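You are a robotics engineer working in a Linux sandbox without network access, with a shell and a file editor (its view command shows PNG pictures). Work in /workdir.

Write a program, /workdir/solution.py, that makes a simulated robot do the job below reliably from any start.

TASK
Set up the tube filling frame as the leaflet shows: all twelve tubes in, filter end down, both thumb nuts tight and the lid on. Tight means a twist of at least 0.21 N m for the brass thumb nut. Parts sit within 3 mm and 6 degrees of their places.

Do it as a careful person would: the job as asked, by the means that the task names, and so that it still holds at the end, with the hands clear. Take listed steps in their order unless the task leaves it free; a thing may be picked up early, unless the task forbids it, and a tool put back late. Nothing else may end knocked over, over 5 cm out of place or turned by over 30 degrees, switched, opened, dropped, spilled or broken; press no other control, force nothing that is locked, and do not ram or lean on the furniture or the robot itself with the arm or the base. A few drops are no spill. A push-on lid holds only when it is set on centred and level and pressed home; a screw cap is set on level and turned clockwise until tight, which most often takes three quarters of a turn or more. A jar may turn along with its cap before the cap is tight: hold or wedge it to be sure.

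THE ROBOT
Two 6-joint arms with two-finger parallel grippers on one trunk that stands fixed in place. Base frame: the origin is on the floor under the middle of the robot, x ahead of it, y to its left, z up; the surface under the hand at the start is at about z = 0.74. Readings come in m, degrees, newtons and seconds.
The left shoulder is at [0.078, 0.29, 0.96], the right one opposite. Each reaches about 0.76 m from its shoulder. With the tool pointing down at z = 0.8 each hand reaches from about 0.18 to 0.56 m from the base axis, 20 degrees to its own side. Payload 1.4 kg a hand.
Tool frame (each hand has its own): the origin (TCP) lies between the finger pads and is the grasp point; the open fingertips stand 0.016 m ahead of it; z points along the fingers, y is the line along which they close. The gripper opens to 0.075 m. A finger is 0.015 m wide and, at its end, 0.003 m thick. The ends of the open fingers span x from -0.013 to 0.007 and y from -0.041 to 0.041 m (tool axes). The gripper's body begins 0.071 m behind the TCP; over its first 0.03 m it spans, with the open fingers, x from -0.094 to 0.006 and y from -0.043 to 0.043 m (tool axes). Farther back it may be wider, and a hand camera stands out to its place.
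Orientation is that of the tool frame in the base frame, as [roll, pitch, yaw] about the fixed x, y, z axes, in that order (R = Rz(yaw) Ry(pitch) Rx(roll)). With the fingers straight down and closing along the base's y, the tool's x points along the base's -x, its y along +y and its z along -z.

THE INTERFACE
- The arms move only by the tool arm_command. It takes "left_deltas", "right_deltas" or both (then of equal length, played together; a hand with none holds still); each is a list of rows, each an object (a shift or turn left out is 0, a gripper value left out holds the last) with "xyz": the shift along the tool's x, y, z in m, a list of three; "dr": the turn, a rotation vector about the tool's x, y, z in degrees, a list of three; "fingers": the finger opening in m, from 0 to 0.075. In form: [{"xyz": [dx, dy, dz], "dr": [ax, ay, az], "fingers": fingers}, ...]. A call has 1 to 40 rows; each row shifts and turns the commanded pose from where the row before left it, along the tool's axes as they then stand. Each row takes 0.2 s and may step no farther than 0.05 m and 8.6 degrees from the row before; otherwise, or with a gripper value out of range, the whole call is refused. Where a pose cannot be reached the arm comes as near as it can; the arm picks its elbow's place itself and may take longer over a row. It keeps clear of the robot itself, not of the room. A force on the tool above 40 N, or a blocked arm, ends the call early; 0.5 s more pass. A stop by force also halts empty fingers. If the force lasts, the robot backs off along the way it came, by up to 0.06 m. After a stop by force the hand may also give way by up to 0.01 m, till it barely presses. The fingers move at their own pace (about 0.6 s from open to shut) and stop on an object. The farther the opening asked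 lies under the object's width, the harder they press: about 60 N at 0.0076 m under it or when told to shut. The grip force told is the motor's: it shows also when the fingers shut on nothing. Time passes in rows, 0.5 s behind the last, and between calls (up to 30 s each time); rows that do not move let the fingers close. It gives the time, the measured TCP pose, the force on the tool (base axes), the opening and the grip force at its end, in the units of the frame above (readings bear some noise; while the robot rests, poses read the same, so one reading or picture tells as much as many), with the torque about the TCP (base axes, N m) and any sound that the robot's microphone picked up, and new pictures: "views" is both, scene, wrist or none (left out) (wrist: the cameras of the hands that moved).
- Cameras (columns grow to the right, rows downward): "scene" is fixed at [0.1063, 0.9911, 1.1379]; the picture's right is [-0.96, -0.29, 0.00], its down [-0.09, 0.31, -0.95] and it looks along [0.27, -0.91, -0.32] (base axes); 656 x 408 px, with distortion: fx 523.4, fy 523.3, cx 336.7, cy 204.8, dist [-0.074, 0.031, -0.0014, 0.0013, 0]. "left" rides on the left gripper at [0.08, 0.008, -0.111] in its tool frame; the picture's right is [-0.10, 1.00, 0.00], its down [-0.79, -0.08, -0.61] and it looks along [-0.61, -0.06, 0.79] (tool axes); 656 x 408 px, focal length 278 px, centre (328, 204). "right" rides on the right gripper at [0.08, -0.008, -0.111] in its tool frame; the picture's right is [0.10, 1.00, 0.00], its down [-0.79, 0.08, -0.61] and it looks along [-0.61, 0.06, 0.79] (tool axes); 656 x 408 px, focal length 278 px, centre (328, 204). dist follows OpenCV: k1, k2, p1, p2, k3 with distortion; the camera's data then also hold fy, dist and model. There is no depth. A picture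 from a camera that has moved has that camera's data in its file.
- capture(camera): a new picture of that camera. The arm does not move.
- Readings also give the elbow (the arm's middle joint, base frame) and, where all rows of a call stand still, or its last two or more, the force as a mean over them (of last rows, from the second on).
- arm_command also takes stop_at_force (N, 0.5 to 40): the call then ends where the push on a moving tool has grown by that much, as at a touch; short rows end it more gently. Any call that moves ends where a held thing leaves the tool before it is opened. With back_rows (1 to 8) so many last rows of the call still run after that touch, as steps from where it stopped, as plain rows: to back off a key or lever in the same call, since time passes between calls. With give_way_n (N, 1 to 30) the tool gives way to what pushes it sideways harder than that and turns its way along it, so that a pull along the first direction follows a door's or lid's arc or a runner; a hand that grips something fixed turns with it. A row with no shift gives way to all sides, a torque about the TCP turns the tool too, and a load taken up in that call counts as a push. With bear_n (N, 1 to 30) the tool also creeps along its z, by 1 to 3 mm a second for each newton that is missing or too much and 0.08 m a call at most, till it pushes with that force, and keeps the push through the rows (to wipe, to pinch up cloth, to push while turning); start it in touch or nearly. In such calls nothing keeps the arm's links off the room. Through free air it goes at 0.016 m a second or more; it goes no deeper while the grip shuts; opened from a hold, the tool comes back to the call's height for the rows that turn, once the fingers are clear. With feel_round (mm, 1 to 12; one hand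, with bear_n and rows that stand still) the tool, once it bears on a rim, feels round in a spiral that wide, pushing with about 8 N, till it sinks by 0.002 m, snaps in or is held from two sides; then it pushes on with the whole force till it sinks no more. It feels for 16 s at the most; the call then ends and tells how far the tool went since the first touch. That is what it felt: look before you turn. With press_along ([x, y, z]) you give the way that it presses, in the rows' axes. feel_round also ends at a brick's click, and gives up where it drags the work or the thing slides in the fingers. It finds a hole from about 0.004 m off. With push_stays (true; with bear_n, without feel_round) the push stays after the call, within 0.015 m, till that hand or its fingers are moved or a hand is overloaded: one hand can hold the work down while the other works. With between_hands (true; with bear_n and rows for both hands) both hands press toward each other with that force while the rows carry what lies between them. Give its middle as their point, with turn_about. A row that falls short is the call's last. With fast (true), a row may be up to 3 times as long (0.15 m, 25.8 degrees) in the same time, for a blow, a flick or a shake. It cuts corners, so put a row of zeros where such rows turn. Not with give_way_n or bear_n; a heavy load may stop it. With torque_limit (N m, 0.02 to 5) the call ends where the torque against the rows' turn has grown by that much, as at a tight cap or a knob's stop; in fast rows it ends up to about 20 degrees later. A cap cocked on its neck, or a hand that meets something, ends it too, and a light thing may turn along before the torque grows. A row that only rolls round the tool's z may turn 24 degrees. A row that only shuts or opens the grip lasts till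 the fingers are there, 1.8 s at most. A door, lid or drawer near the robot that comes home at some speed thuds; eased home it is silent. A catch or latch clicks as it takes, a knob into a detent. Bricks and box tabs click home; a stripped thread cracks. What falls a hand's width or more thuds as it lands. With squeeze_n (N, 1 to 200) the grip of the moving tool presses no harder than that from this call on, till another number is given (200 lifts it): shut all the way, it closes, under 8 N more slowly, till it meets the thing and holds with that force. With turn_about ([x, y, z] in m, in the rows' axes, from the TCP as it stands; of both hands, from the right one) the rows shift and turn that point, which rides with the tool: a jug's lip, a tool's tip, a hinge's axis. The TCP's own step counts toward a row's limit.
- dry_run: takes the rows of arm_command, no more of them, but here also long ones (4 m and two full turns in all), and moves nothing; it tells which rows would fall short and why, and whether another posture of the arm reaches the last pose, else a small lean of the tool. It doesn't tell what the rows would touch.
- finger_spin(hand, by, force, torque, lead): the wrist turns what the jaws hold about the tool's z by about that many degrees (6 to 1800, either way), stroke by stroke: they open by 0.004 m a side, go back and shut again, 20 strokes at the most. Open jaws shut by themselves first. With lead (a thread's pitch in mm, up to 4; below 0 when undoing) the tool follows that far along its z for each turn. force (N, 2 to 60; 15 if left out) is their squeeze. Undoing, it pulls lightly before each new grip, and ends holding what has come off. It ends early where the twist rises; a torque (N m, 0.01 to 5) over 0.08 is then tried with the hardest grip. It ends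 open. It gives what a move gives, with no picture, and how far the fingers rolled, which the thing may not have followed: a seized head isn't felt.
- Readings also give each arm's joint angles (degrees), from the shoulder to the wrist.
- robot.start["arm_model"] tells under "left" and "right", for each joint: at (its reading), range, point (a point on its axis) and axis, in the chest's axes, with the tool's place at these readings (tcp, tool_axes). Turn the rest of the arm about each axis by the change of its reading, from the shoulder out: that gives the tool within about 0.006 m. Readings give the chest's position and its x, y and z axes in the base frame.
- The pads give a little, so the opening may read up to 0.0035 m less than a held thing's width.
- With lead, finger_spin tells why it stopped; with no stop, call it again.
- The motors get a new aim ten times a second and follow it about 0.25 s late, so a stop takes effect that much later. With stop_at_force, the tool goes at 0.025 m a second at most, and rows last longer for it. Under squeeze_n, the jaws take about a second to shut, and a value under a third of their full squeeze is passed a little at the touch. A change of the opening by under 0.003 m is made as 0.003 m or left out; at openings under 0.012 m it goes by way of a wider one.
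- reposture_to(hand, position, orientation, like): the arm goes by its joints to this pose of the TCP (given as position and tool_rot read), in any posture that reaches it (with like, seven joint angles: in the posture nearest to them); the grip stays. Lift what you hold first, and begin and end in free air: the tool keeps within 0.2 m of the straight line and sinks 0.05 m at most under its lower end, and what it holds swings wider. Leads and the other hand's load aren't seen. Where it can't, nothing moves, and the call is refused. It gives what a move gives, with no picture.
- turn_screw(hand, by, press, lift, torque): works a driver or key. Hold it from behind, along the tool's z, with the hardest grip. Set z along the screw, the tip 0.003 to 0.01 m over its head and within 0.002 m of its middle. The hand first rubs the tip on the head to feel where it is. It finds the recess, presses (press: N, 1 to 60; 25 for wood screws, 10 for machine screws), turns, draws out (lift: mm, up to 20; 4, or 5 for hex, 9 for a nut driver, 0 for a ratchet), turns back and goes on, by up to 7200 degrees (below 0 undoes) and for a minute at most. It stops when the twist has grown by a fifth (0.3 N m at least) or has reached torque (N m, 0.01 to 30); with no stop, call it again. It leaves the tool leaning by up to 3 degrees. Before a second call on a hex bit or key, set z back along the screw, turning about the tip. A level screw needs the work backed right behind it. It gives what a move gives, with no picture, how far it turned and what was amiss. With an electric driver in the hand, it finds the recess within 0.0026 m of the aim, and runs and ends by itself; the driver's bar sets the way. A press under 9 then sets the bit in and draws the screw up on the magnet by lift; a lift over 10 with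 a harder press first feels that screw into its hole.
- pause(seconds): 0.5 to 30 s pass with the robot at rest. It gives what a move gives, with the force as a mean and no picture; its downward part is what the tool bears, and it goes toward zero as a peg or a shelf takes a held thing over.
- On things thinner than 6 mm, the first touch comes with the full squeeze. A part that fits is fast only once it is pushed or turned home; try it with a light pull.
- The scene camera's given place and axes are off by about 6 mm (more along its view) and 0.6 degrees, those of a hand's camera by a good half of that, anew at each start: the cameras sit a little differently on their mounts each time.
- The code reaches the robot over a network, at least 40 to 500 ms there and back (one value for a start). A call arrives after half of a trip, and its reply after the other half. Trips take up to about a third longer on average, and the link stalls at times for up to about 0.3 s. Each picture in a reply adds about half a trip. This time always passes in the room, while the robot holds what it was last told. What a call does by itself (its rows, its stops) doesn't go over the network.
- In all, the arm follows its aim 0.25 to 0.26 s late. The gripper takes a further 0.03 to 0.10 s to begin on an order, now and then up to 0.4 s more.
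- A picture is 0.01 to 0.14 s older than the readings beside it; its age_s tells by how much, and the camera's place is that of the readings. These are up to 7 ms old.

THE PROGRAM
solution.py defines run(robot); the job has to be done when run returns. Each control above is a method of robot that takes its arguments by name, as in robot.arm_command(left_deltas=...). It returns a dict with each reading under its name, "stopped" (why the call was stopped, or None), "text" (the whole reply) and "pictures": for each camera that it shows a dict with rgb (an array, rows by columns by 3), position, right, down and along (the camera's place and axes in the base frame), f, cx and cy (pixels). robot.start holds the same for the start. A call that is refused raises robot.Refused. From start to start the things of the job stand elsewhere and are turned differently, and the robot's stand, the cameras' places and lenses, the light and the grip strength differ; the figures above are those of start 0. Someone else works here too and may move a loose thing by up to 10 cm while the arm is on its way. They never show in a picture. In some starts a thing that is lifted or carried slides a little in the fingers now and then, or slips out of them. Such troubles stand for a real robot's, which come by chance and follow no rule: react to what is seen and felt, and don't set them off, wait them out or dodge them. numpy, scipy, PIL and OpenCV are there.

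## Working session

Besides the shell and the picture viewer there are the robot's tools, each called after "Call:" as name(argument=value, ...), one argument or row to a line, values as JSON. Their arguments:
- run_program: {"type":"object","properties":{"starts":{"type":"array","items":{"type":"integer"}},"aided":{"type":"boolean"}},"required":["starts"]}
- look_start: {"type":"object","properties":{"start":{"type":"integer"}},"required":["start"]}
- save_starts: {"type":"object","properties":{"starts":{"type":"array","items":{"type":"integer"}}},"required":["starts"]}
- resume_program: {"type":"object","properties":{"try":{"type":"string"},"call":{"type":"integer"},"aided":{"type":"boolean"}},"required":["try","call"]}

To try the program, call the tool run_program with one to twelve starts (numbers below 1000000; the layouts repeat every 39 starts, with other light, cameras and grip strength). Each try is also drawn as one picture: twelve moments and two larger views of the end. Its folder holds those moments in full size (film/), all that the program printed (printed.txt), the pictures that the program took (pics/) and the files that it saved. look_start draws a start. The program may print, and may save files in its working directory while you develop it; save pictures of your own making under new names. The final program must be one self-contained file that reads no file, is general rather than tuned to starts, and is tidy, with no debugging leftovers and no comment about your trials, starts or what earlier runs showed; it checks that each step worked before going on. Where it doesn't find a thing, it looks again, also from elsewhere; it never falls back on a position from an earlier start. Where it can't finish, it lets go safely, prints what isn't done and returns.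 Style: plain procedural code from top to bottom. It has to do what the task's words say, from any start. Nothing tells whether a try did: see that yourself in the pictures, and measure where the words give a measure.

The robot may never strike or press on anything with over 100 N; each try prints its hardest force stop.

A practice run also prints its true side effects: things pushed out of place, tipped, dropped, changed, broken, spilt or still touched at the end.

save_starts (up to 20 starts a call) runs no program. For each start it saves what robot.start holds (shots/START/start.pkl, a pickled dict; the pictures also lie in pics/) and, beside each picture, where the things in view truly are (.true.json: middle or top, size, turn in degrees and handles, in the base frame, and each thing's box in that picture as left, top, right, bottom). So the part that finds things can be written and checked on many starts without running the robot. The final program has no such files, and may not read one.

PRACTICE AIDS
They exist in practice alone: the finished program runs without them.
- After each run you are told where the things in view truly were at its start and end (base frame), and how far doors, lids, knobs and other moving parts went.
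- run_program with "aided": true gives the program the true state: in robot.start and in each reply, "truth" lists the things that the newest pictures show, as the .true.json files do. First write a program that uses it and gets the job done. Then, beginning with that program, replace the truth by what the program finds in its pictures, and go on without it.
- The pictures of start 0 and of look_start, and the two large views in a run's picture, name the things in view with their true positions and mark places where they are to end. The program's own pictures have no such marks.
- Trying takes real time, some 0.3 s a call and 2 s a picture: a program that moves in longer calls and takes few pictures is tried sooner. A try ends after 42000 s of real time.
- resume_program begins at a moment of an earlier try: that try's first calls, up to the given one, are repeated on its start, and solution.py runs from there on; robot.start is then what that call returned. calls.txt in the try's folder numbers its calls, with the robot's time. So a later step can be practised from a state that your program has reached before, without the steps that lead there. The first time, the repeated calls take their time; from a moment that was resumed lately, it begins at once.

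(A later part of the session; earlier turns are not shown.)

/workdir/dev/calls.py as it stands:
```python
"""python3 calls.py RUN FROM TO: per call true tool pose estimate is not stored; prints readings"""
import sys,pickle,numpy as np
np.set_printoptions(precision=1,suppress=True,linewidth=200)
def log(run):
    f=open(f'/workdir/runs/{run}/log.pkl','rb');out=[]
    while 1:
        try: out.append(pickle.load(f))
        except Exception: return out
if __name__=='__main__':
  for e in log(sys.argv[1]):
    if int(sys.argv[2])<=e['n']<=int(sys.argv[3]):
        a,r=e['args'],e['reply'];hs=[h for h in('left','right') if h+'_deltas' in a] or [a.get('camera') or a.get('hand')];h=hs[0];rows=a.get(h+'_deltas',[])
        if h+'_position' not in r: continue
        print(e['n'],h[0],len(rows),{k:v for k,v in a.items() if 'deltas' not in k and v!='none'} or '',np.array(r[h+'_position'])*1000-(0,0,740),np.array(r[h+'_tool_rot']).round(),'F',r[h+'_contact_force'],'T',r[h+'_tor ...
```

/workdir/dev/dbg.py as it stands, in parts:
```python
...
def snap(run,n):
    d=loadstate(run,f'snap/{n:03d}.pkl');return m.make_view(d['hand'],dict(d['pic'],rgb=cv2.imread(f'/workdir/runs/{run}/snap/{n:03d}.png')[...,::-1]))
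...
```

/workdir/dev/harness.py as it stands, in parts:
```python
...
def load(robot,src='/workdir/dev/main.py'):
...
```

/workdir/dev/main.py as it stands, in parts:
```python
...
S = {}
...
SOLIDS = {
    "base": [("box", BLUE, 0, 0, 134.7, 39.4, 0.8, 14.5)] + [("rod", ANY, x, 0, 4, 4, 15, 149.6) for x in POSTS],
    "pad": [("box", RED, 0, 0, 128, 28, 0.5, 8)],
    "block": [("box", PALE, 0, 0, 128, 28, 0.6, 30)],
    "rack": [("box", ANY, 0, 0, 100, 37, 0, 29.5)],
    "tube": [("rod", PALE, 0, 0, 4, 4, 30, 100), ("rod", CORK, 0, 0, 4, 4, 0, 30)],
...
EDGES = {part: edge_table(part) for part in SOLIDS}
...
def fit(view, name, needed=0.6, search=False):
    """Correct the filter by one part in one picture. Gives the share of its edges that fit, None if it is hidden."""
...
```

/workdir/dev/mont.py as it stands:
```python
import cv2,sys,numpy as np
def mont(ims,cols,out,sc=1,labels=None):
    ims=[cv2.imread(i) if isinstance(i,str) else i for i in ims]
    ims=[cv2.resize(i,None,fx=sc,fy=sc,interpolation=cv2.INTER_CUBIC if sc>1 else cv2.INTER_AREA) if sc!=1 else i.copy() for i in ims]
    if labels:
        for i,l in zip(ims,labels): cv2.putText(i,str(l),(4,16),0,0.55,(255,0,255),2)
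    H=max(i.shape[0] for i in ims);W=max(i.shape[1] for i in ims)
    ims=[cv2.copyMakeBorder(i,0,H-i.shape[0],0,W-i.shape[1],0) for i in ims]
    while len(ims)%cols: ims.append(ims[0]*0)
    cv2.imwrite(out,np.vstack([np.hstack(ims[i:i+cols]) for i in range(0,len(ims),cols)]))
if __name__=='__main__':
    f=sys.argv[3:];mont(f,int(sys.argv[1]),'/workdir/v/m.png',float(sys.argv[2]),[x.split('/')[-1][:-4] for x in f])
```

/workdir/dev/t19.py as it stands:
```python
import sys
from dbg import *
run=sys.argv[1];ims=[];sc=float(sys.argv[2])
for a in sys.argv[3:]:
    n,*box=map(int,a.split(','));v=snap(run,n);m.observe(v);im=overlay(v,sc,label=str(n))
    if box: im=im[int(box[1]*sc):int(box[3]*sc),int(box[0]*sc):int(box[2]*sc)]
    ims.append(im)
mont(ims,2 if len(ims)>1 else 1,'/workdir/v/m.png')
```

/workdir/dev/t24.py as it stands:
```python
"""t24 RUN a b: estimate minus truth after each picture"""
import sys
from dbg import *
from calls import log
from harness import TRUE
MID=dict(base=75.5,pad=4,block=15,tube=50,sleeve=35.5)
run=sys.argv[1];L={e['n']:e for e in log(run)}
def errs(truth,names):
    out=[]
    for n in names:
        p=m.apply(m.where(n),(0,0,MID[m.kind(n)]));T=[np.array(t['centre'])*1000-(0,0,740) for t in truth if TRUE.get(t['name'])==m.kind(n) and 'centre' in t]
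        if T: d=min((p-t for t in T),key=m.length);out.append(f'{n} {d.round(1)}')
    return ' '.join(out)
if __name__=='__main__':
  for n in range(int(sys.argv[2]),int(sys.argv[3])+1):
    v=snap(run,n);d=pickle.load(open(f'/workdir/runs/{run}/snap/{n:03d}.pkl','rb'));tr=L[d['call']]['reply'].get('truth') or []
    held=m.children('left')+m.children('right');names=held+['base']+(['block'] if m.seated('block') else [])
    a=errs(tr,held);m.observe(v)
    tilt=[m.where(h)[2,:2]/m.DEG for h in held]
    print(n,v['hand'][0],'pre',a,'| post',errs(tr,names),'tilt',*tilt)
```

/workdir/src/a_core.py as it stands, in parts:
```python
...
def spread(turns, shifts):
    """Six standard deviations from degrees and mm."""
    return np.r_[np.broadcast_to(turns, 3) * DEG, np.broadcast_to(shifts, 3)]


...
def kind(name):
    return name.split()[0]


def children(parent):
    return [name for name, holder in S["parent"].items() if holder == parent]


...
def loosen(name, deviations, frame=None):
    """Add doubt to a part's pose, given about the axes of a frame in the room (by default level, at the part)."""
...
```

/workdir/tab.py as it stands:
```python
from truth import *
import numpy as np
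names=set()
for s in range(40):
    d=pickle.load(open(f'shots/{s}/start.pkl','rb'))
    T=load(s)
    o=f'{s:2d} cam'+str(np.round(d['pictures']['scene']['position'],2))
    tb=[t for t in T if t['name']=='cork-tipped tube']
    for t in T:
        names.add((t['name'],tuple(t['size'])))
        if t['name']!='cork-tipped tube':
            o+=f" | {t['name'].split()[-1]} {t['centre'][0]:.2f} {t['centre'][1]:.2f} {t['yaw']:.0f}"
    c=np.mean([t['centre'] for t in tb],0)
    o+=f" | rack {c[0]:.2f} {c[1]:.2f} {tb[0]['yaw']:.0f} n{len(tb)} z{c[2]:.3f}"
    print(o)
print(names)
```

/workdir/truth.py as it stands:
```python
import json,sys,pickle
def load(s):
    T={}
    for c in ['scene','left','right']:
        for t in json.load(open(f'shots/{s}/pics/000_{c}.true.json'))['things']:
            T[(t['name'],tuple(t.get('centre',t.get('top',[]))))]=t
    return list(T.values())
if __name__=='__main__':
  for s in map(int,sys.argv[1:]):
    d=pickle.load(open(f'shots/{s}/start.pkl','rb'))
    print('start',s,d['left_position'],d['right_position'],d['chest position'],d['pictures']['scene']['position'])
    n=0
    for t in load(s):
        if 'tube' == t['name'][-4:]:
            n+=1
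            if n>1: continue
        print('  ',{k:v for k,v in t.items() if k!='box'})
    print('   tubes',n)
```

View /workdir/v/m.png

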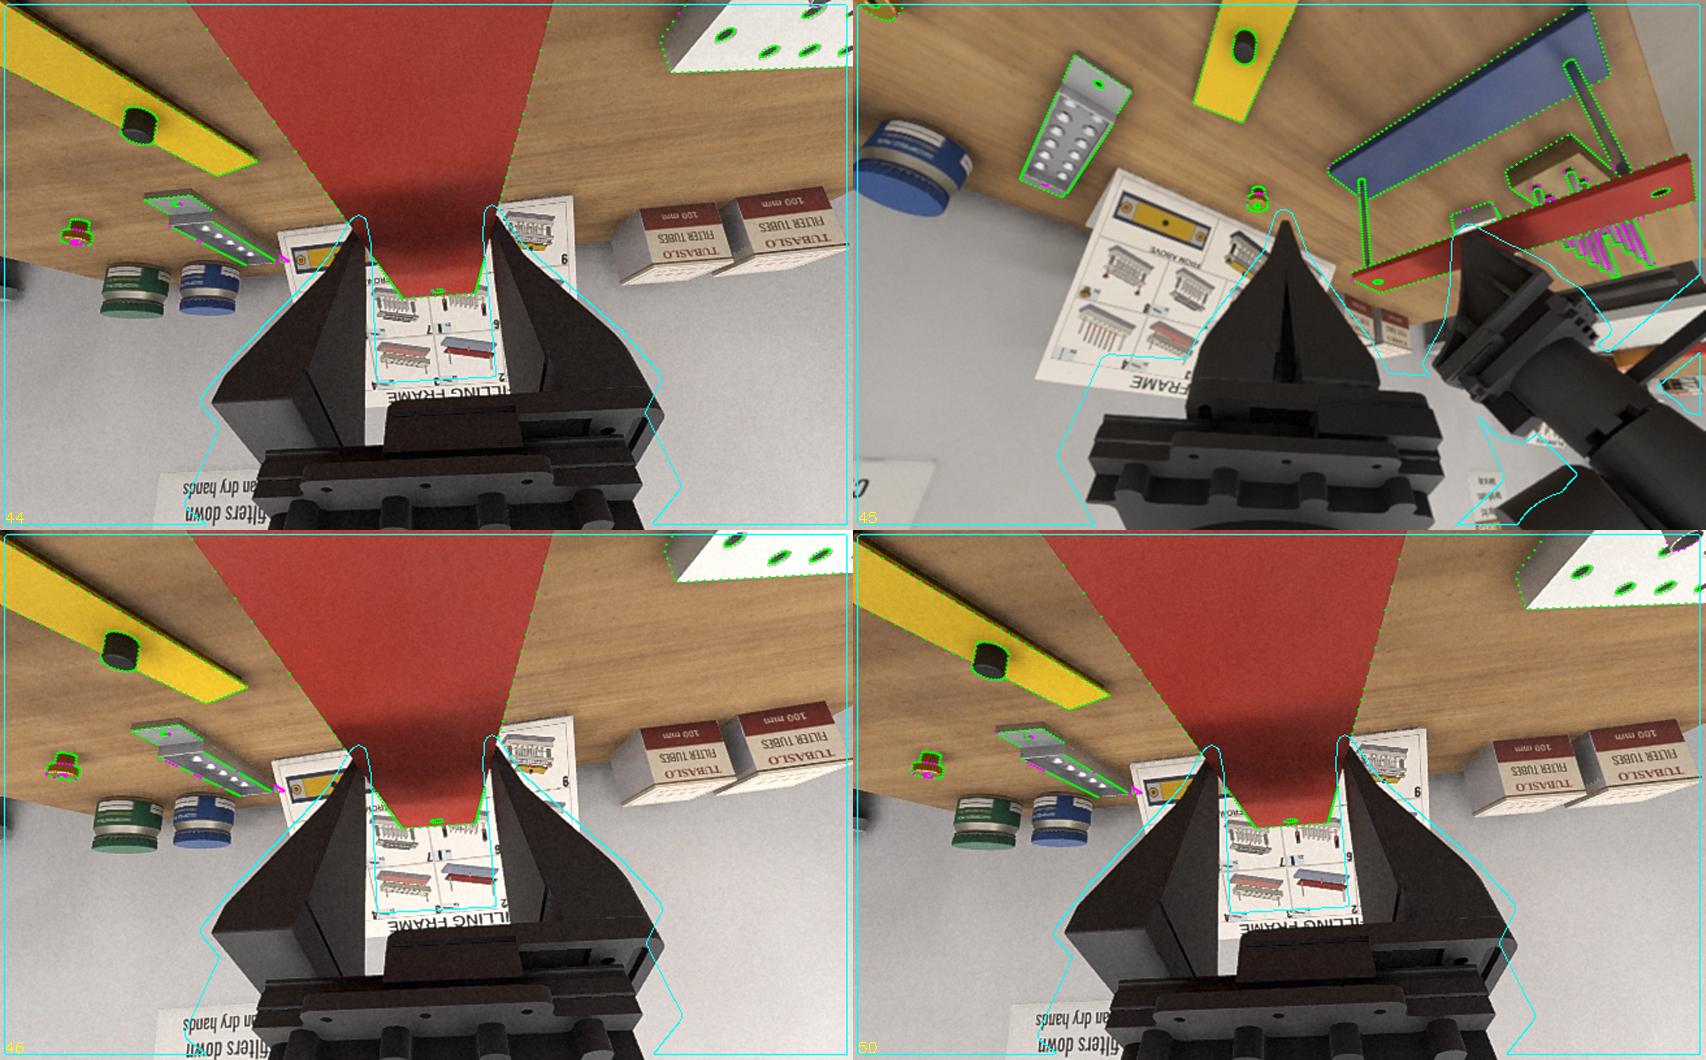

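```bash
cd /workdir/dev; cat > t25.py <<'E'
import sys
from dbg import *
from calls import log
from t24 import errs
import t24
run=sys.argv[1];L={e['n']:e for e in log(run)}
for n in map(int,sys.argv[2:]):
  d=pickle.load(open(f'/workdir/runs/{run}/snap/{n:03d}.pkl','rb'));tr=L[d['call']]['reply'].get('truth') or []
  for sc in (1,.98,.96,.95,.94,.92):
    v=snap(run,n);name=(m.children('left')+m.children('right'))[0];k=m.kind(name);E=m.EDGES[k].copy();So=m.SOLIDS[k]
    if k=='tube':
        m.SOLIDS[k]=[s[:4]+(4*sc,4*sc)+s[6:] for s in So]
    else: m.EDGES[k][:,1]*=sc
    for _ in range(4):
        m.loosen(name,m.spread(1,3));sh=m.fit(v,name)
    print(n,v['hand'],sc,round(sh or 0,2),errs(tr,[name,'base']),m.S['opening'][m.S['parent'][name]],m.S['pose'][name][:3,3])
    m.EDGES[k]=E;m.SOLIDS[k]=So
E
sed -i 's/^run=sys.argv\[1\];L=.*$/if __name__=="__main__": run=sys.argv[1];L={e["n"]:e for e in log(run)}/' t24.py; python3 t25.py 027_start1 44 45; grep -n "held pad" ../runs/027_start9/trace.txt | head -5;  grep -n "held block" ../runs/027_start9/trace.txt | head -5; grep -n "held tube" ../runs/024_start23/trace.txt | head -5
```

```text
44 left 1 0.97 pad [15.1  9.7 -2.3] base [-0.3 12.   0.2] 52.699999999999996 [-1.9 -0.5 26.7]
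44 left 0.98 0.97 pad [10.   9.9 -1.2] base [-0.3 12.   0.2] 52.699999999999996 [ 1.5 -0.4 22.8]
44 left 0.96 0.96 pad [ 5.3 10.1 -0.1] base [-0.3 12.   0.2] 52.699999999999996 [ 4.7 -0.2 19.1]
44 left 0.95 0.97 pad [ 2.7 10.2  0.5] base [-0.3 12.   0.2] 52.699999999999996 [ 6.5 -0.2 17.1]
44 left 0.94 0.98 pad [ 0.2 10.3  1. ] base [-0.3 12.   0.2] 52.699999999999996 [ 8.2 -0.1 15.2]
44 left 0.92 0.97 pad [-4.9 10.6  2.1] base [-0.3 12.   0.2] 52.699999999999996 [11.7  0.1 11.3]
45 right 1 0.99 pad [ 1.2 10.7  1.1] base [-0.4 12.   0.2] 52.699999999999996 [ 7.1 -1.1 15.1]
45 right 0.98 0.99 pad [ 1.2 10.7  1. ] base [-0.4 12.   0.2] 52.699999999999996 [ 7.2 -1.  15.1]
45 right 0.96 0.99 pad [ 1.1 10.7  0.8] base [-0.4 12.   0.2] 52.699999999999996 [ 7.3 -1.  15.2]
45 right 0.95 0.99 pad [ 1.1 10.7  0.8] base [-0.4 12.   0.2] 52.699999999999996 [ 7.4 -0.9 15.2]
45 right 0.94 0.99 pad [ 1.  10.8  0.7] base [-0.4 12.   0.2] 52.699999999999996 [ 7.5 -0.9 15.3]
45 right 0.92 0.99 pad [ 0.9 10.9  0.5] base [-0.4 12.   0.2] 52.699999999999996 [ 7.7 -0.8 15.4]
41:c82 p28 t240     see l 4 bad:   held pad ok [573.2 327.1  87.7]
43:c83 p29 t246     see l 13 bad: t4  held pad ok [387.4 -18.8 177.5]
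46:c89 p30 t252       see l 12 bad: t3 t4  held pad ok [385.3 -16.2 155. ]
48:c90 p31 t258        see r 4 bad:   held pad ok [383.6 -17.1 158.2]
49:c93 p32 t261       see l 12 bad: t4 t8  held pad ok [386.2 -17.1 155.6]
72:c127 p42 t328     see l 10 bad: t10 t12 t6 t8  held block ok [456.4 288.6  93.8]
74:c128 p43 t333     see l 14 bad:   held block ok [385.6 -22.9 177.1]
77:c132 p44 t338       see l 13 bad: t10  held block ok [385.4 -16.5 155.6]
79:c133 p45 t343        see r 9 bad:   held block ok [385.4 -16.5 155.2]
80:c134 p46 t343       see l 12 bad: t10 t4  held block ok [385.5 -16.5 155.3]
82:c122 p40 t252     see l 18 bad: t4  held tube 12 ok [290.7 264.8 133.4]
85:c123 p41 t256     see l 9 bad:   held tube 12 ok [430.7 -64.3  85.5]
96:c132 p42 t265       see l 9 bad: pad  held tube 12 ok [431.  -62.4  53.8]
104:c140 p43 t272       see l 9 bad: pad  held tube 12 ok [433.9 -64.7  58.3]
112:c148 p44 t278       see l 9 bad: pad  held tube 12 ok [433.9 -63.6  58.1]
```

```bash
cd /workdir/dev; python3 - <<'E'
from calls import log
L={e['n']:e for e in log('027_start1')}
print([t for t in L[156]['reply']['truth'] if 'pad' in t['name']]) if L[156]['reply'].get('truth') else print([ (n,[t for t in L[n]['reply']['truth'] if 'pad' in t['name']]) for n in range(150,160) if L[n]['reply'].get('truth')])
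E
grep -n "held tube\|EXP" ../runs/027_start23/trace.txt | head -30 | cut -c1-170; python3 t24.py 027_start23 40 46;  python3 t25.py 027_start23 41 42 43
```

```text
[{'name': 'red rubber pad', 'centre': [0.366, 0.103, 0.901], 'size': [0.256, 0.056, 0.008], 'yaw': -3.0, 'tilt': 0, 'foot_top_z': [0.896, 0.906]}]
57:c103 p42 t240     see l 13 bad: t10 t2 t4 t5 t8  held tube 12 ok [292.3 270.9 132.8]
59:c104 p43 t244     see l 9 bad:   held tube 12 ok [435.8 -50.5  76.9]
61:c112 p44 t253      see l 9 bad:   held tube 12 ok [436.  -53.   55.3]
62:c119 p45 t259      see l 9 bad:   held tube 12 ok [438.5 -55.6  59.3]
63:c125 p46 t264      see l 9 bad:   held tube 12 ok [436.4 -53.7  57.2]
64:c128 p47 t267     see l 9 bad:   held tube 12 ok [437.7 -54.7  51.2]
65:c128 p47 t267    EXP 0 [0.3 0.4 3.6] [ 1.6  0.6 -1.4] [ 1.6  0.6 -1.4] [ 1.2  1.3 -3.7] [ 2.1  0.3 -2.3] [-6.3, 5.6, 3.5] --
66:c130 p48 t269     see l 9 bad:   held tube 12 ok [436.5 -53.7  55.8]
68:c137 p49 t276      see l 9 bad:   held tube 12 ok [438.9 -55.6  60.2]
69:c144 p50 t282      see l 9 bad:   held tube 12 ok [436.  -52.6  56.5]
70:c150 p51 t287      see l 9 bad:   held tube 12 ok [436.6 -53.4  57.1]
71:c154 p52 t291     see l 9 bad:   held tube 12 ok [436.8 -54.4  47.3]
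72:c154 p52 t291    EXP 1 [-4.8  0.1  1.5] [-2.2  0.1 -1.5] [-2.2  0.1 -1.5] [ 0.9 -0.8 -6.5] [ 1.3 -0.1 -6.1] [-3.9, 3.8, -0.8] IN
73:c156 p53 t294     see l 9 bad:   held tube 12 ok [436.3 -54.1  56.4]
75:c163 p54 t300      see l 9 bad:   held tube 12 ok [435.9 -53.9  58.4]
76:c168 p55 t308     see l 9 bad:   held tube 12 ok [441.1 -57.1  51.7]
77:c168 p55 t308    EXP 2 [-4.2  0.9  4.2] [ 4.7  1.6 -0.1] [ 5.8 -0.3 -0.2] [ 4.3  0.2 -2.9] [ 4.9 -1.7 -1.6] [-6.0, 4.8, 5.9] --
78:c170 p56 t310     see l 9 bad:   held tube 12 ok [441.7 -57.   57. ]
80:c175 p57 t315      see l 9 bad: pad  held tube 12 ok [439.8 -52.8  56.1]
81:c180 p58 t324     see l 9 bad:   held tube 12 ok [446.9 -60.9  51.4]
82:c180 p58 t324    EXP 3 [ 0.6 -0.6  4.3] [ 6.   0.7 -2.1] [10.5  0.1 -1.7] [10.3  0.1 -3.3] [11.  -1.2 -2. ] [-4.2, 4.6, 3.6] --
83:c182 p59 t326     see l 9 bad:   held tube 12 ok [445.7 -60.3  59. ]
85:c189 p60 t332      see l 9 bad:   held tube 12 ok [442.  -55.6  59.8]
86:c191 p61 t334      see l 9 bad:   held tube 12 ok [439.3 -53.   56.7]
87:c194 p62 t337     see l 9 bad:   held tube 12 ok [440.8 -54.8  46.9]
88:c194 p62 t337    EXP 0 [-0.3  0.3  3.3] [ 1.5  0.2 -2.5] [ 1.5  0.2 -2.5] [ 1.6  0.4 -7.3] [ 2.   0.1 -6.5] [-4.4, 3.4, 0.5] IN
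89:c196 p63 t340     see l 9 bad:   held tube 12 ok [441.1 -55.   56.6]
91:c199 p64 t342      see l 9 bad: pad  held tube 12 ok [440.1 -53.6  57.5]
92:c203 p65 t347     see l 9 bad:   held tube 12 ok [444.6 -57.6  51. ]
93:c203 p65 t347    EXP 1 [-2.6  0.1  4. ] [ 7.2  0.2 -0. ] [ 7.2  0.2 -0. ] [ 6.1  0.3 -3.4] [ 6.8  0.3 -2.5] [1.0, -1.4, 6.4] --
40 l pre  | post base [4.  4.6 0.2] block [ 4.   4.8 -0.4] tilt
41 l pre  | post base [4.  4.6 0.2] block [ 4.1  4.7 -0.4] tilt
42 l pre tube 12 [1.8 4.5 0.4] | post tube 12 [ 1.2  4.5 -0.2] base [4.  4.4 0.2] block [ 4.   4.6 -0.3] tilt [-0.6 -0.1]
43 l pre tube 12 [ 1.6  4.6 -1. ] | post tube 12 [ 4.2  5.1 -0.1] base [4.1 4.4 0.2] block [ 4.1  4.6 -0.4] tilt [0.7 0.1]
44 l pre tube 12 [ 3.2  5.4 -0.8] | post tube 12 [ 4.3  5.7 -0.7] base [4.1 4.4 0.2] block [ 4.1  4.6 -0.4] tilt [0.4 0.1]
45 l pre tube 12 [4.  5.6 0.1] | post tube 12 [ 4.4  5.6 -0.7] base [4.1 4.4 0.2] block [ 4.1  4.7 -0.4] tilt [-0.2  0. ]
46 l pre tube 12 [ 3.8  5.  -0.4] | post tube 12 [ 4.6  5.2 -0.8] base [4.1 4.5 0.2] block [ 4.1  4.8 -0.4] tilt [0.2 0.1]Traceback (most recent call last):
  File "/workdir/dev/t25.py", line 10, in <module>
    v=snap(run,n);name=(m.children('left')+m.children('right'))[0];k=m.kind(name);E=m.EDGES[k].copy();So=m.SOLIDS[k]
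                       ~~~~~~~~~~~~~~~~~~~~~~~~~~~~~~~~~~~~~~~~^^^
IndexError: list index out of range
```

```bash
cd /workdir/dev; python3 t25.py 027_start23 44 47 52 62; python3 - <<'E'
from calls import log
import numpy as np
L={e['n']:e for e in log('027_start23')}
for n in (112,128,154,168,180,194,203):
    for k in (n,n-1):
        tr=L[k]['reply'].get('truth')
        if tr:
            print(k,[(t['centre'],t['tilt'],t['foot_top_z']) for t in tr if 'tube' in t['name'] and t['centre'][1]<0.1]);break
E
python3 t19.py 027_start23 5 44,268,60,388,220 47,268,60,388,220 52,268,60,388,220 62,268,60,388,220
```

```text
44 left 1 0.77 tube 12 [ 5.   3.7 -3.1] base [4.1 4.4 0.2] 6.8 [41.6 -0.7 82.2]
44 left 0.98 0.75 tube 12 [ 3.7  4.9 -1.6] base [4.1 4.4 0.2] 6.8 [41.9 -0.6 80.3]
44 left 0.96 0.82 tube 12 [2.3 6.2 0.1] base [4.1 4.4 0.2] 6.8 [42.3 -0.4 78.2]
44 left 0.95 0.75 tube 12 [1.6 6.8 0.9] base [4.1 4.4 0.2] 6.8 [42.5 -0.4 77.2]
44 left 0.94 0.77 tube 12 [1.1 7.3 1.6] base [4.1 4.4 0.2] 6.8 [42.6 -0.3 76.3]
44 left 0.92 0.74 tube 12 [-0.3  8.6  3.2] base [4.1 4.4 0.2] 6.8 [43.  -0.1 74.2]
47 left 1 0.88 tube 12 [ 5.8  5.6 -5. ] base [4.1 4.5 0.2] 6.8 [41.4 -0.7 82.3]
47 left 0.98 0.81 tube 12 [ 4.6  6.6 -3.6] base [4.1 4.5 0.2] 6.8 [41.5 -0.7 80.6]
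47 left 0.96 0.78 tube 12 [ 2.9  8.1 -1.7] base [4.1 4.5 0.2] 6.8 [42.  -0.5 78.2]
47 left 0.95 0.82 tube 12 [ 2.4  8.6 -0.8] base [4.1 4.5 0.2] 6.8 [42.9 -0.3 76.6]
47 left 0.94 0.83 tube 12 [ 1.7  9.2 -0.3] base [4.1 4.5 0.2] 6.8 [42.2 -0.4 76.4]
47 left 0.92 0.81 tube 12 [ 0.4 10.4  1.3] base [4.1 4.5 0.2] 6.8 [42.5 -0.3 74.5]
52 left 1 0.8 tube 12 [ 5.3  4.1 -3.1] base [4.1 4.8 0.3] 6.8 [41.4 -0.8 82.4]
52 left 0.98 0.77 tube 12 [ 4.   5.4 -1.5] base [4.1 4.8 0.3] 6.8 [42.  -0.6 80.2]
52 left 0.96 0.8 tube 12 [2.5 6.7 0.4] base [4.1 4.8 0.3] 6.8 [42.7 -0.5 77.7]
52 left 0.95 0.84 tube 12 [1.8 7.4 1.3] base [4.1 4.8 0.3] 6.8 [43.  -0.4 76.5]
52 left 0.94 0.84 tube 12 [1.1 8.  2.1] base [4.1 4.8 0.3] 6.8 [43.3 -0.3 75.4]
52 left 0.92 0.69 tube 12 [-0.2  9.2  3.8] base [4.1 4.8 0.3] 6.8 [43.9 -0.1 73.1]
62 left 1 0.82 tube 12 [ 8.8  5.2 -3.5] base [7.5 5.  0.2] 6.8 [41.9 -0.7 81.6]
62 left 0.98 0.79 tube 12 [ 7.2  6.6 -1.6] base [7.5 5.  0.2] 6.8 [42.4 -0.5 79.1]
62 left 0.96 0.77 tube 12 [5.8 7.9 0.2] base [7.5 5.  0.2] 6.8 [42.9 -0.4 76.9]
62 left 0.95 0.77 tube 12 [5.1 8.5 1. ] base [7.5 5.  0.2] 6.8 [43.2 -0.3 75.8]
62 left 0.94 0.82 tube 12 [4.4 9.1 1.9] base [7.5 5.  0.2] 6.8 [43.5 -0.2 74.7]
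62 left 0.92 0.79 tube 12 [4.  9.5 0.9] base [7.5 5.  0.2] 6.8 [39.5 -0.6 77.6]
112 [([0.364, -0.036, 0.779], 0, [0.764, 0.794]), ([0.432, -0.059, 0.846], 1, [0.796, 0.896])]
128 [([0.364, -0.036, 0.779], 0, [0.764, 0.794]), ([0.434, -0.061, 0.843], 2, [0.792, 0.893])]
154 [([0.364, -0.036, 0.779], 0, [0.764, 0.794]), ([0.432, -0.06, 0.839], 1, [0.789, 0.889])]
168 [([0.364, -0.036, 0.779], 0, [0.764, 0.794]), ([0.434, -0.064, 0.844], 2, [0.794, 0.894])]
180 [([0.364, -0.036, 0.779], 0, [0.764, 0.794]), ([0.437, -0.066, 0.844], 0, [0.794, 0.894])]
194 [([0.364, -0.036, 0.779], 0, [0.764, 0.794]), ([0.433, -0.06, 0.84], 2, [0.79, 0.89])]
203 [([0.364, -0.036, 0.779], 0, [0.764, 0.794]), ([0.435, -0.062, 0.844], 0, [0.794, 0.894])]
```

View /workdir/v/m.png

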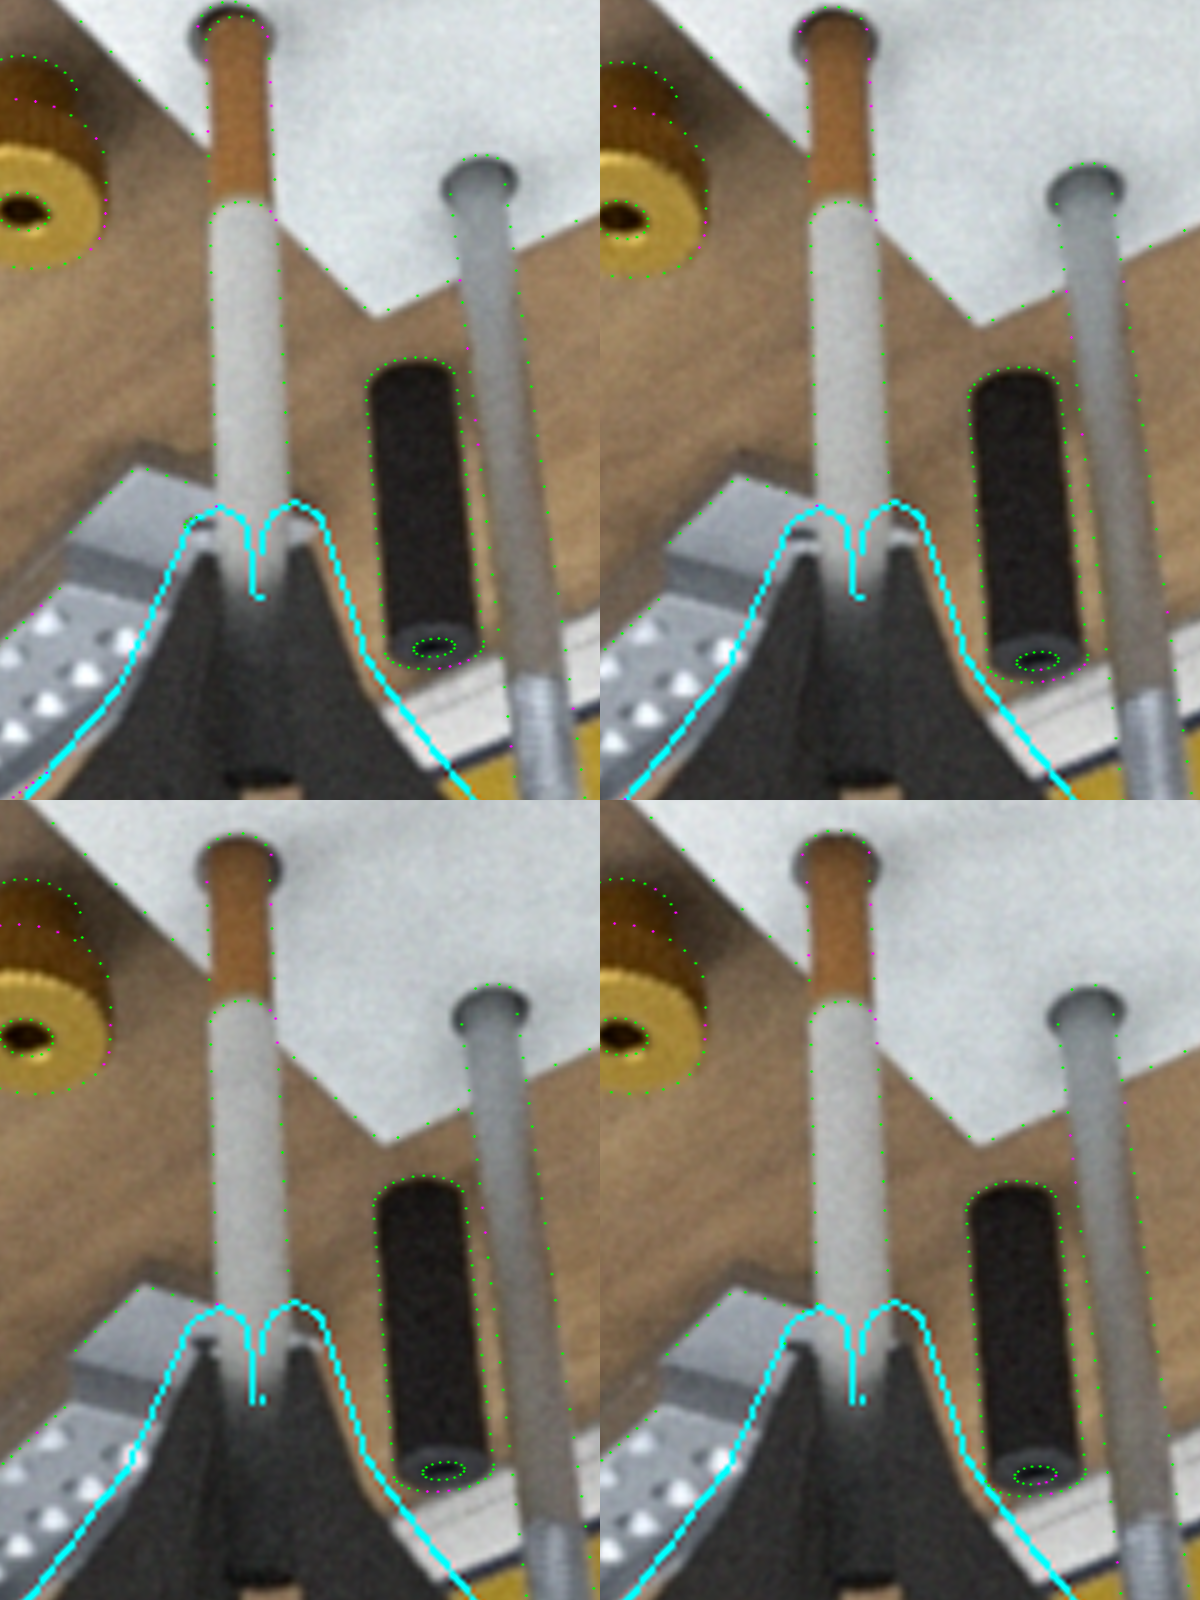

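```bash
cd /workdir/dev; cat > t26.py <<'E'
"""t26 RUN a b word: truth of things named like word, per call"""
import sys,numpy as np
from calls import log
last=None
for e in log(sys.argv[1]):
    if int(sys.argv[2])<=e['n']<=int(sys.argv[3]):
        s=[(list(np.round(np.array(t['centre'])*1000-(0,0,740)).astype(int).tolist()),t['yaw'],t['tilt']) for t in e['reply'].get('truth') or [] if sys.argv[4] in t['name']]
        if s and s!=last: print(e['n'],*s);last=s
E
python3 t26.py 027_start1 17 147 pad; python3 calls.py 027_start1 32 63; python3 t19.py 027_start1 1.3 19 20 22 23
```

```text
17 ([622, 271, 4], -90.0, 0)
42 ([621, 273, 4], -89.0, 0)
72 ([618, 273, 4], -91.0, 0)
84 ([614, 282, 4], -88.0, 0)
109 ([614, 283, 4], -88.0, 0)
117 ([609, 294, 4], -85.0, 0)
130 ([603, 302, 4], -82.0, 0)
145 ([600, 301, 4], -82.0, 0)
146 ([597, 301, 23], -82.0, 1)
147 ([585, 299, 99], -83.0, 0)
32 l 16 {'views': 'wrist'} [618.5 388.4 111.2] [179.  36. 148.] F [-8.1, -1.7, 0.1] T [0.01, 0.03, 0.02] o0.0 0.1 
33 l 10  [620.2 385.7  42.8] [178.  36. 148.] F [-1.5, -1.0, 2.2] T [-0.05, 0.03, 0.02] o0.0 0.0 
34 l 1  [622.4 387.9  45.5] [178.  36. 148.] F [-5.6, -1.6, 0.1] T [-0.02, 0.0, -0.01] o0.0 0.0 
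35 l 1  [618.2 386.7  41.5] [179.  36. 148.] F [6.6, 1.8, -1.7] T [-0.05, 0.05, 0.01] o0.0 0.1 
36 l 1  [618.5 386.4  41.3] [179.  36. 148.] F [-1.1, -0.1, 0.1] T [-0.04, 0.05, 0.03] o0.0 0.1 
37 l 1  [624.6 388.3  47.4] [178.  36. 147.] F [1.7, 0.3, 0.2] T [-0.03, -0.06, -0.01] o0.0 0.0 
38 l 2  [616.8 385.1  39.2] [179.  35. 148.] F [-0.8, 0.7, -2.3] T [-0.01, -0.02, -0.03] o0.0 0.2 
39 l 2  [624.5 388.8  47.3] [178.  36. 147.] F [-5.9, -1.8, 0.4] T [-0.05, -0.04, -0.01] o0.0 0.0 
40 l 7  [614.7 386.1  27.5] [180.  35. 149.] F [-2.0, -0.1, 4.5] T [0.06, 0.05, 0.0] o0.0 0.0 
41 l 7  [614.7 384.5  25.7] [-180.   36.  149.] F [-7.0, -0.2, 12.3] T [0.03, 0.13, -0.05] o0.2 0.8 
42 l 15  [547.4 457.7  20.9] [179.  36. 148.] F [6.1, 2.6, -1.7] T [-0.04, 0.0, 0.0] o0.0 0.2 
43 l 7  [546.7 457.3  41. ] [180.  36. 148.] F [-0.6, 0.6, -1.6] T [0.01, -0.02, 0.04] o0.0 0.2 
44 l 8 {'views': 'wrist'} [547.6 457.1 111.6] [180.  36. 148.] F [0.3, -0.4, -3.0] T [0.08, -0.02, 0.02] o0.0 0.0 
45 l 7 {'views': 'wrist'} [615.4 417.8 110.3] [179.  36. 163.] F [-7.5, -2.6, 0.1] T [-0.03, 0.06, -0.05] o0.0 0.1 
46 l 3 {'views': 'wrist'} [617.2 408.1 109.9] [179.  36. 163.] F [5.3, 0.8, -0.3] T [-0.01, 0.03, 0.01] o0.0 0.0 
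47 l 10  [617.2 407.9  43.7] [179.  36. 162.] F [-2.6, 0.2, 1.5] T [-0.06, 0.04, -0.01] o0.0 0.1 
48 l 1  [619.1 408.8  43.9] [179.  36. 162.] F [-3.0, -0.2, 1.1] T [-0.04, 0.05, 0.01] o0.0 0.1 
49 l 1  [618.4 407.7  43.8] [179.  36. 162.] F [-1.9, -1.4, -0.9] T [-0.05, 0.03, -0.01] o0.0 0.0 
50 l 7  [616.3 407.   30.8] [179.  35. 163.] F [-3.6, -0.8, 1.9] T [0.02, 0.02, -0.04] o0.0 0.1 
51 l 7  [617.  408.6  22.5] [179.  35. 163.] F [-6.4, -1.1, 1.8] T [-0.03, 0.02, -0.04] o0.0 0.0 
52 l 12  [551.2 447.9  21.6] [179.  36. 163.] F [5.1, 1.4, -2.2] T [-0.02, 0.08, 0.12] o0.0 0.1 
53 l 7  [550.4 447.4  42.7] [179.  36. 163.] F [0.4, -0.3, -2.5] T [-0.02, 0.0, 0.01] o0.0 0.1 
54 l 8 {'views': 'wrist'} [550.7 446.5 114.2] [179.  36. 163.] F [0.1, -0.8, -3.7] T [0.07, -0.05, 0.03] o0.0 0.1 
55 l 6 {'views': 'wrist'} [617.1 409.1 111.6] [179.  36. 162.] F [-8.0, -2.3, 0.1] T [0.02, -0.08, -0.04] o0.0 0.0 
56 l 10  [616.3 408.8  42.8] [179.  36. 162.] F [-1.1, -0.6, 1.6] T [-0.03, 0.07, -0.03] o0.0 0.1 
57 l 1  [618.2 409.6  42.9] [179.  36. 162.] F [1.4, 0.5, 1.0] T [-0.08, 0.04, -0.02] o0.0 0.1 
58 l 1  [617.1 409.8  42.4] [179.  36. 162.] F [6.5, 1.2, -0.8] T [-0.09, 0.02, 0.04] o0.0 0.0 
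59 l 6  [616.1 408.9  30.1] [180.  36. 163.] F [2.4, 0.8, 1.6] T [0.01, 0.06, 0.03] o0.0 0.1 
60 l 7  [616.3 409.5  23.7] [180.  36. 163.] F [-3.7, 0.5, 2.2] T [0.0, 0.07, 0.0] o0.0 0.0 
61 l 12  [552.2 451.3  21.9] [179.  36. 162.] F [5.5, 2.3, -3.0] T [0.0, 0.08, 0.07] o0.0 0.0 
62 l 7  [552.2 452.   41.6] [179.  36. 162.] F [0.4, -0.7, -3.2] T [0.02, -0.05, 0.05] o0.0 0.1 
63 l 8 {'views': 'wrist'} [553.1 452.3 113.2] [179.  36. 162.] F [1.9, 0.5, -2.6] T [0.06, -0.03, -0.01] o0.0 0.0 
```

View /workdir/v/m.png

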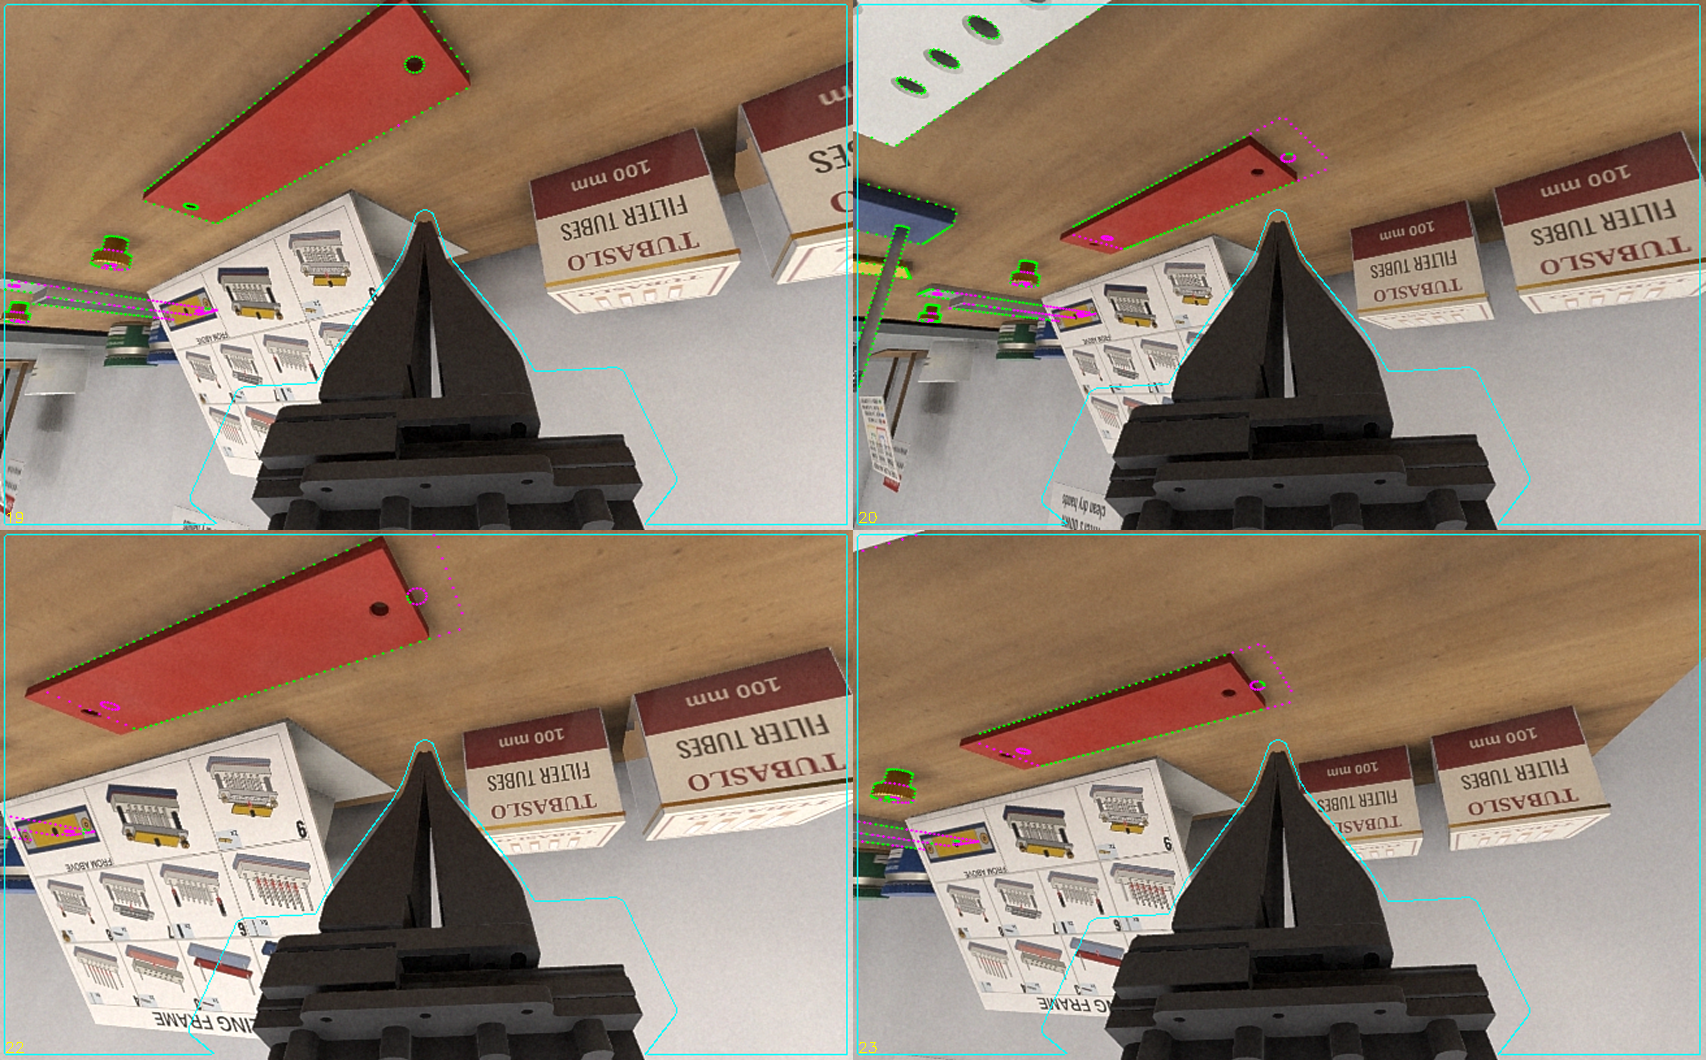

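```bash
cd /workdir/dev; python3 calls.py 027_start1 75 86; python3 calls.py 027_start1 112 132; python3 ../tab.py | cut -c1-220 | head -45
```

```text
75 l 11 {'views': 'wrist'} [615.8 389.6 107.8] [178.  36. 147.] F [-8.5, -2.5, 0.4] T [0.02, -0.02, 0.07] o0.0 0.0 
76 l 10  [617.4 386.2  43.1] [179.  36. 147.] F [1.4, 0.4, 2.1] T [-0.01, 0.06, 0.04] o0.0 0.1 
77 l 1  [618.7 387.5  42.5] [179.  36. 147.] F [-7.9, -1.5, 2.0] T [0.01, -0.01, 0.03] o0.0 0.0 
78 l 1  [616.3 388.5  40.5] [179.  35. 147.] F [7.0, 1.1, -1.5] T [0.02, 0.04, 0.04] o0.0 0.0 
79 l 1  [618.2 388.2  42.5] [179.  36. 147.] F [-1.2, 0.0, -2.2] T [-0.01, 0.03, 0.06] o0.0 0.1 
80 l 1  [616.4 388.4  40.9] [179.  35. 147.] F [6.8, 2.2, -1.8] T [0.0, 0.07, 0.03] o0.0 0.0 
81 l 1  [617.2 388.   43.7] [179.  36. 147.] F [6.2, 1.9, -2.2] T [-0.04, 0.11, 0.04] o0.0 0.1 
82 l 7  [617.  387.6  31. ] [179.  36. 148.] F [-2.6, 0.1, 1.9] T [-0.05, 0.05, -0.03] o0.0 0.1 
83 l 7  [618.  388.9  24.4] [178.  36. 148.] F [-4.1, -0.1, 4.0] T [0.0, 0.04, 0.0] o0.0 0.0 
84 l 15  [548.4 463.9  21.8] [178.  35. 147.] F [5.9, 2.2, -2.2] T [0.04, 0.01, 0.02] o0.0 0.0 
85 l 7  [547.8 463.9  43. ] [178.  35. 147.] F [2.1, 1.9, -2.1] T [0.04, -0.02, 0.07] o0.0 0.1 
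86 l 8 {'views': 'wrist'} [548.2 461.4 115. ] [178.  36. 148.] F [5.1, 2.8, -0.7] T [0.02, -0.03, -0.03] o0.0 0.1 
112 l 11 {'views': 'wrist'} [605.8 400.8 111.2] [178.  35. 147.] F [-7.9, -1.5, -0.5] T [0.1, -0.02, 0.02] o0.0 0.1 
113 l 10  [607.3 398.   43.8] [178.  36. 146.] F [-0.7, 0.2, 1.4] T [0.02, 0.06, 0.08] o0.0 0.0 
114 l 1  [607.5 398.5  43.3] [178.  36. 146.] F [-6.5, -2.5, 1.6] T [0.01, 0.05, 0.06] o0.0 0.2 
115 l 7  [607.1 397.3  30. ] [179.  36. 147.] F [0.3, 0.2, 2.3] T [-0.02, 0.02, -0.08] o0.0 0.1 
116 l 7  [608.1 398.1  23.7] [179.  36. 147.] F [-4.1, -0.1, 7.4] T [-0.01, 0.06, -0.01] o0.0 0.0 
117 l 12  [558.8 454.6  21.3] [178.  36. 146.] F [5.7, 2.1, -2.8] T [0.0, -0.03, 0.03] o0.0 0.1 
118 l 7  [558.8 454.5  42.5] [178.  36. 146.] F [0.2, -0.6, -2.5] T [0.04, -0.08, 0.0] o0.0 0.0 
119 l 8 {'views': 'wrist'} [559.  453.6 114.8] [179.  36. 147.] F [0.2, -0.5, -2.7] T [0.03, -0.02, 0.02] o0.0 0.0 
120 l 7 {'views': 'wrist'} [595.1 410.3 109.5] [179.  36. 162.] F [-7.2, -2.3, 1.3] T [-0.01, 0.02, -0.07] o0.0 0.0 
121 l 10  [595.4 410.4  42.2] [179.  36. 162.] F [-4.0, -0.2, 1.5] T [-0.04, 0.06, -0.04] o0.0 0.0 
122 l 1  [599.7 410.5  43.8] [179.  36. 162.] F [-6.4, -1.8, 1.0] T [-0.03, -0.01, -0.03] o0.0 0.1 
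123 l 1  [594.3 410.3  39.8] [179.  35. 162.] F [7.1, 1.8, -1.3] T [-0.01, -0.01, -0.03] o0.0 0.1 
124 l 1  [594.9 409.3  42.2] [179.  36. 162.] F [2.2, 1.3, -2.7] T [-0.03, 0.04, -0.05] o0.0 0.0 
125 l 1  [595.8 409.5  41.9] [179.  36. 162.] F [-5.8, -0.4, 0.7] T [-0.08, 0.06, -0.04] o0.0 0.0 
126 l 1  [597.2 409.4  43.8] [179.  36. 162.] F [4.9, 2.1, -1.8] T [-0.02, 0.05, -0.04] o0.0 0.1 
127 l 1  [596.5 410.2  42.2] [179.  36. 162.] F [1.4, 0.3, 0.5] T [0.0, 0.05, -0.07] o0.0 0.0 
128 l 6  [596.4 410.5  32.3] [179.  36. 162.] F [0.2, 0.0, 2.3] T [-0.02, 0.08, 0.06] o0.0 0.1 
129 l 7  [595.9 409.8  23.8] [179.  36. 162.] F [-2.0, -1.1, 4.3] T [0.02, 0.02, 0.04] o0.0 0.0 
130 l 9  [554.9 437.2  24.7] [179.  37. 161.] F [3.3, 1.0, -1.5] T [-0.05, -0.05, 0.02] o0.0 0.0 
131 l 7  [554.4 437.2  45.6] [179.  37. 161.] F [4.7, 0.9, -2.1] T [0.04, 0.01, 0.02] o0.0 0.0 
132 l 7 {'views': 'wrist'} [556.1 434.4 108.2] [179.  37. 161.] F [0.4, 0.6, -3.0] T [0.06, -0.03, -0.03] o0.0 0.1 Traceback (most recent call last):
  File "/workdir/dev/../tab.py", line 5, in <module>
    d=pickle.load(open(f'shots/{s}/start.pkl','rb'))
                  ~~~~^^^^^^^^^^^^^^^^^^^^^^^^^^^^^
FileNotFoundError: [Errno 2] No such file or directory: 'shots/0/start.pkl'
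```

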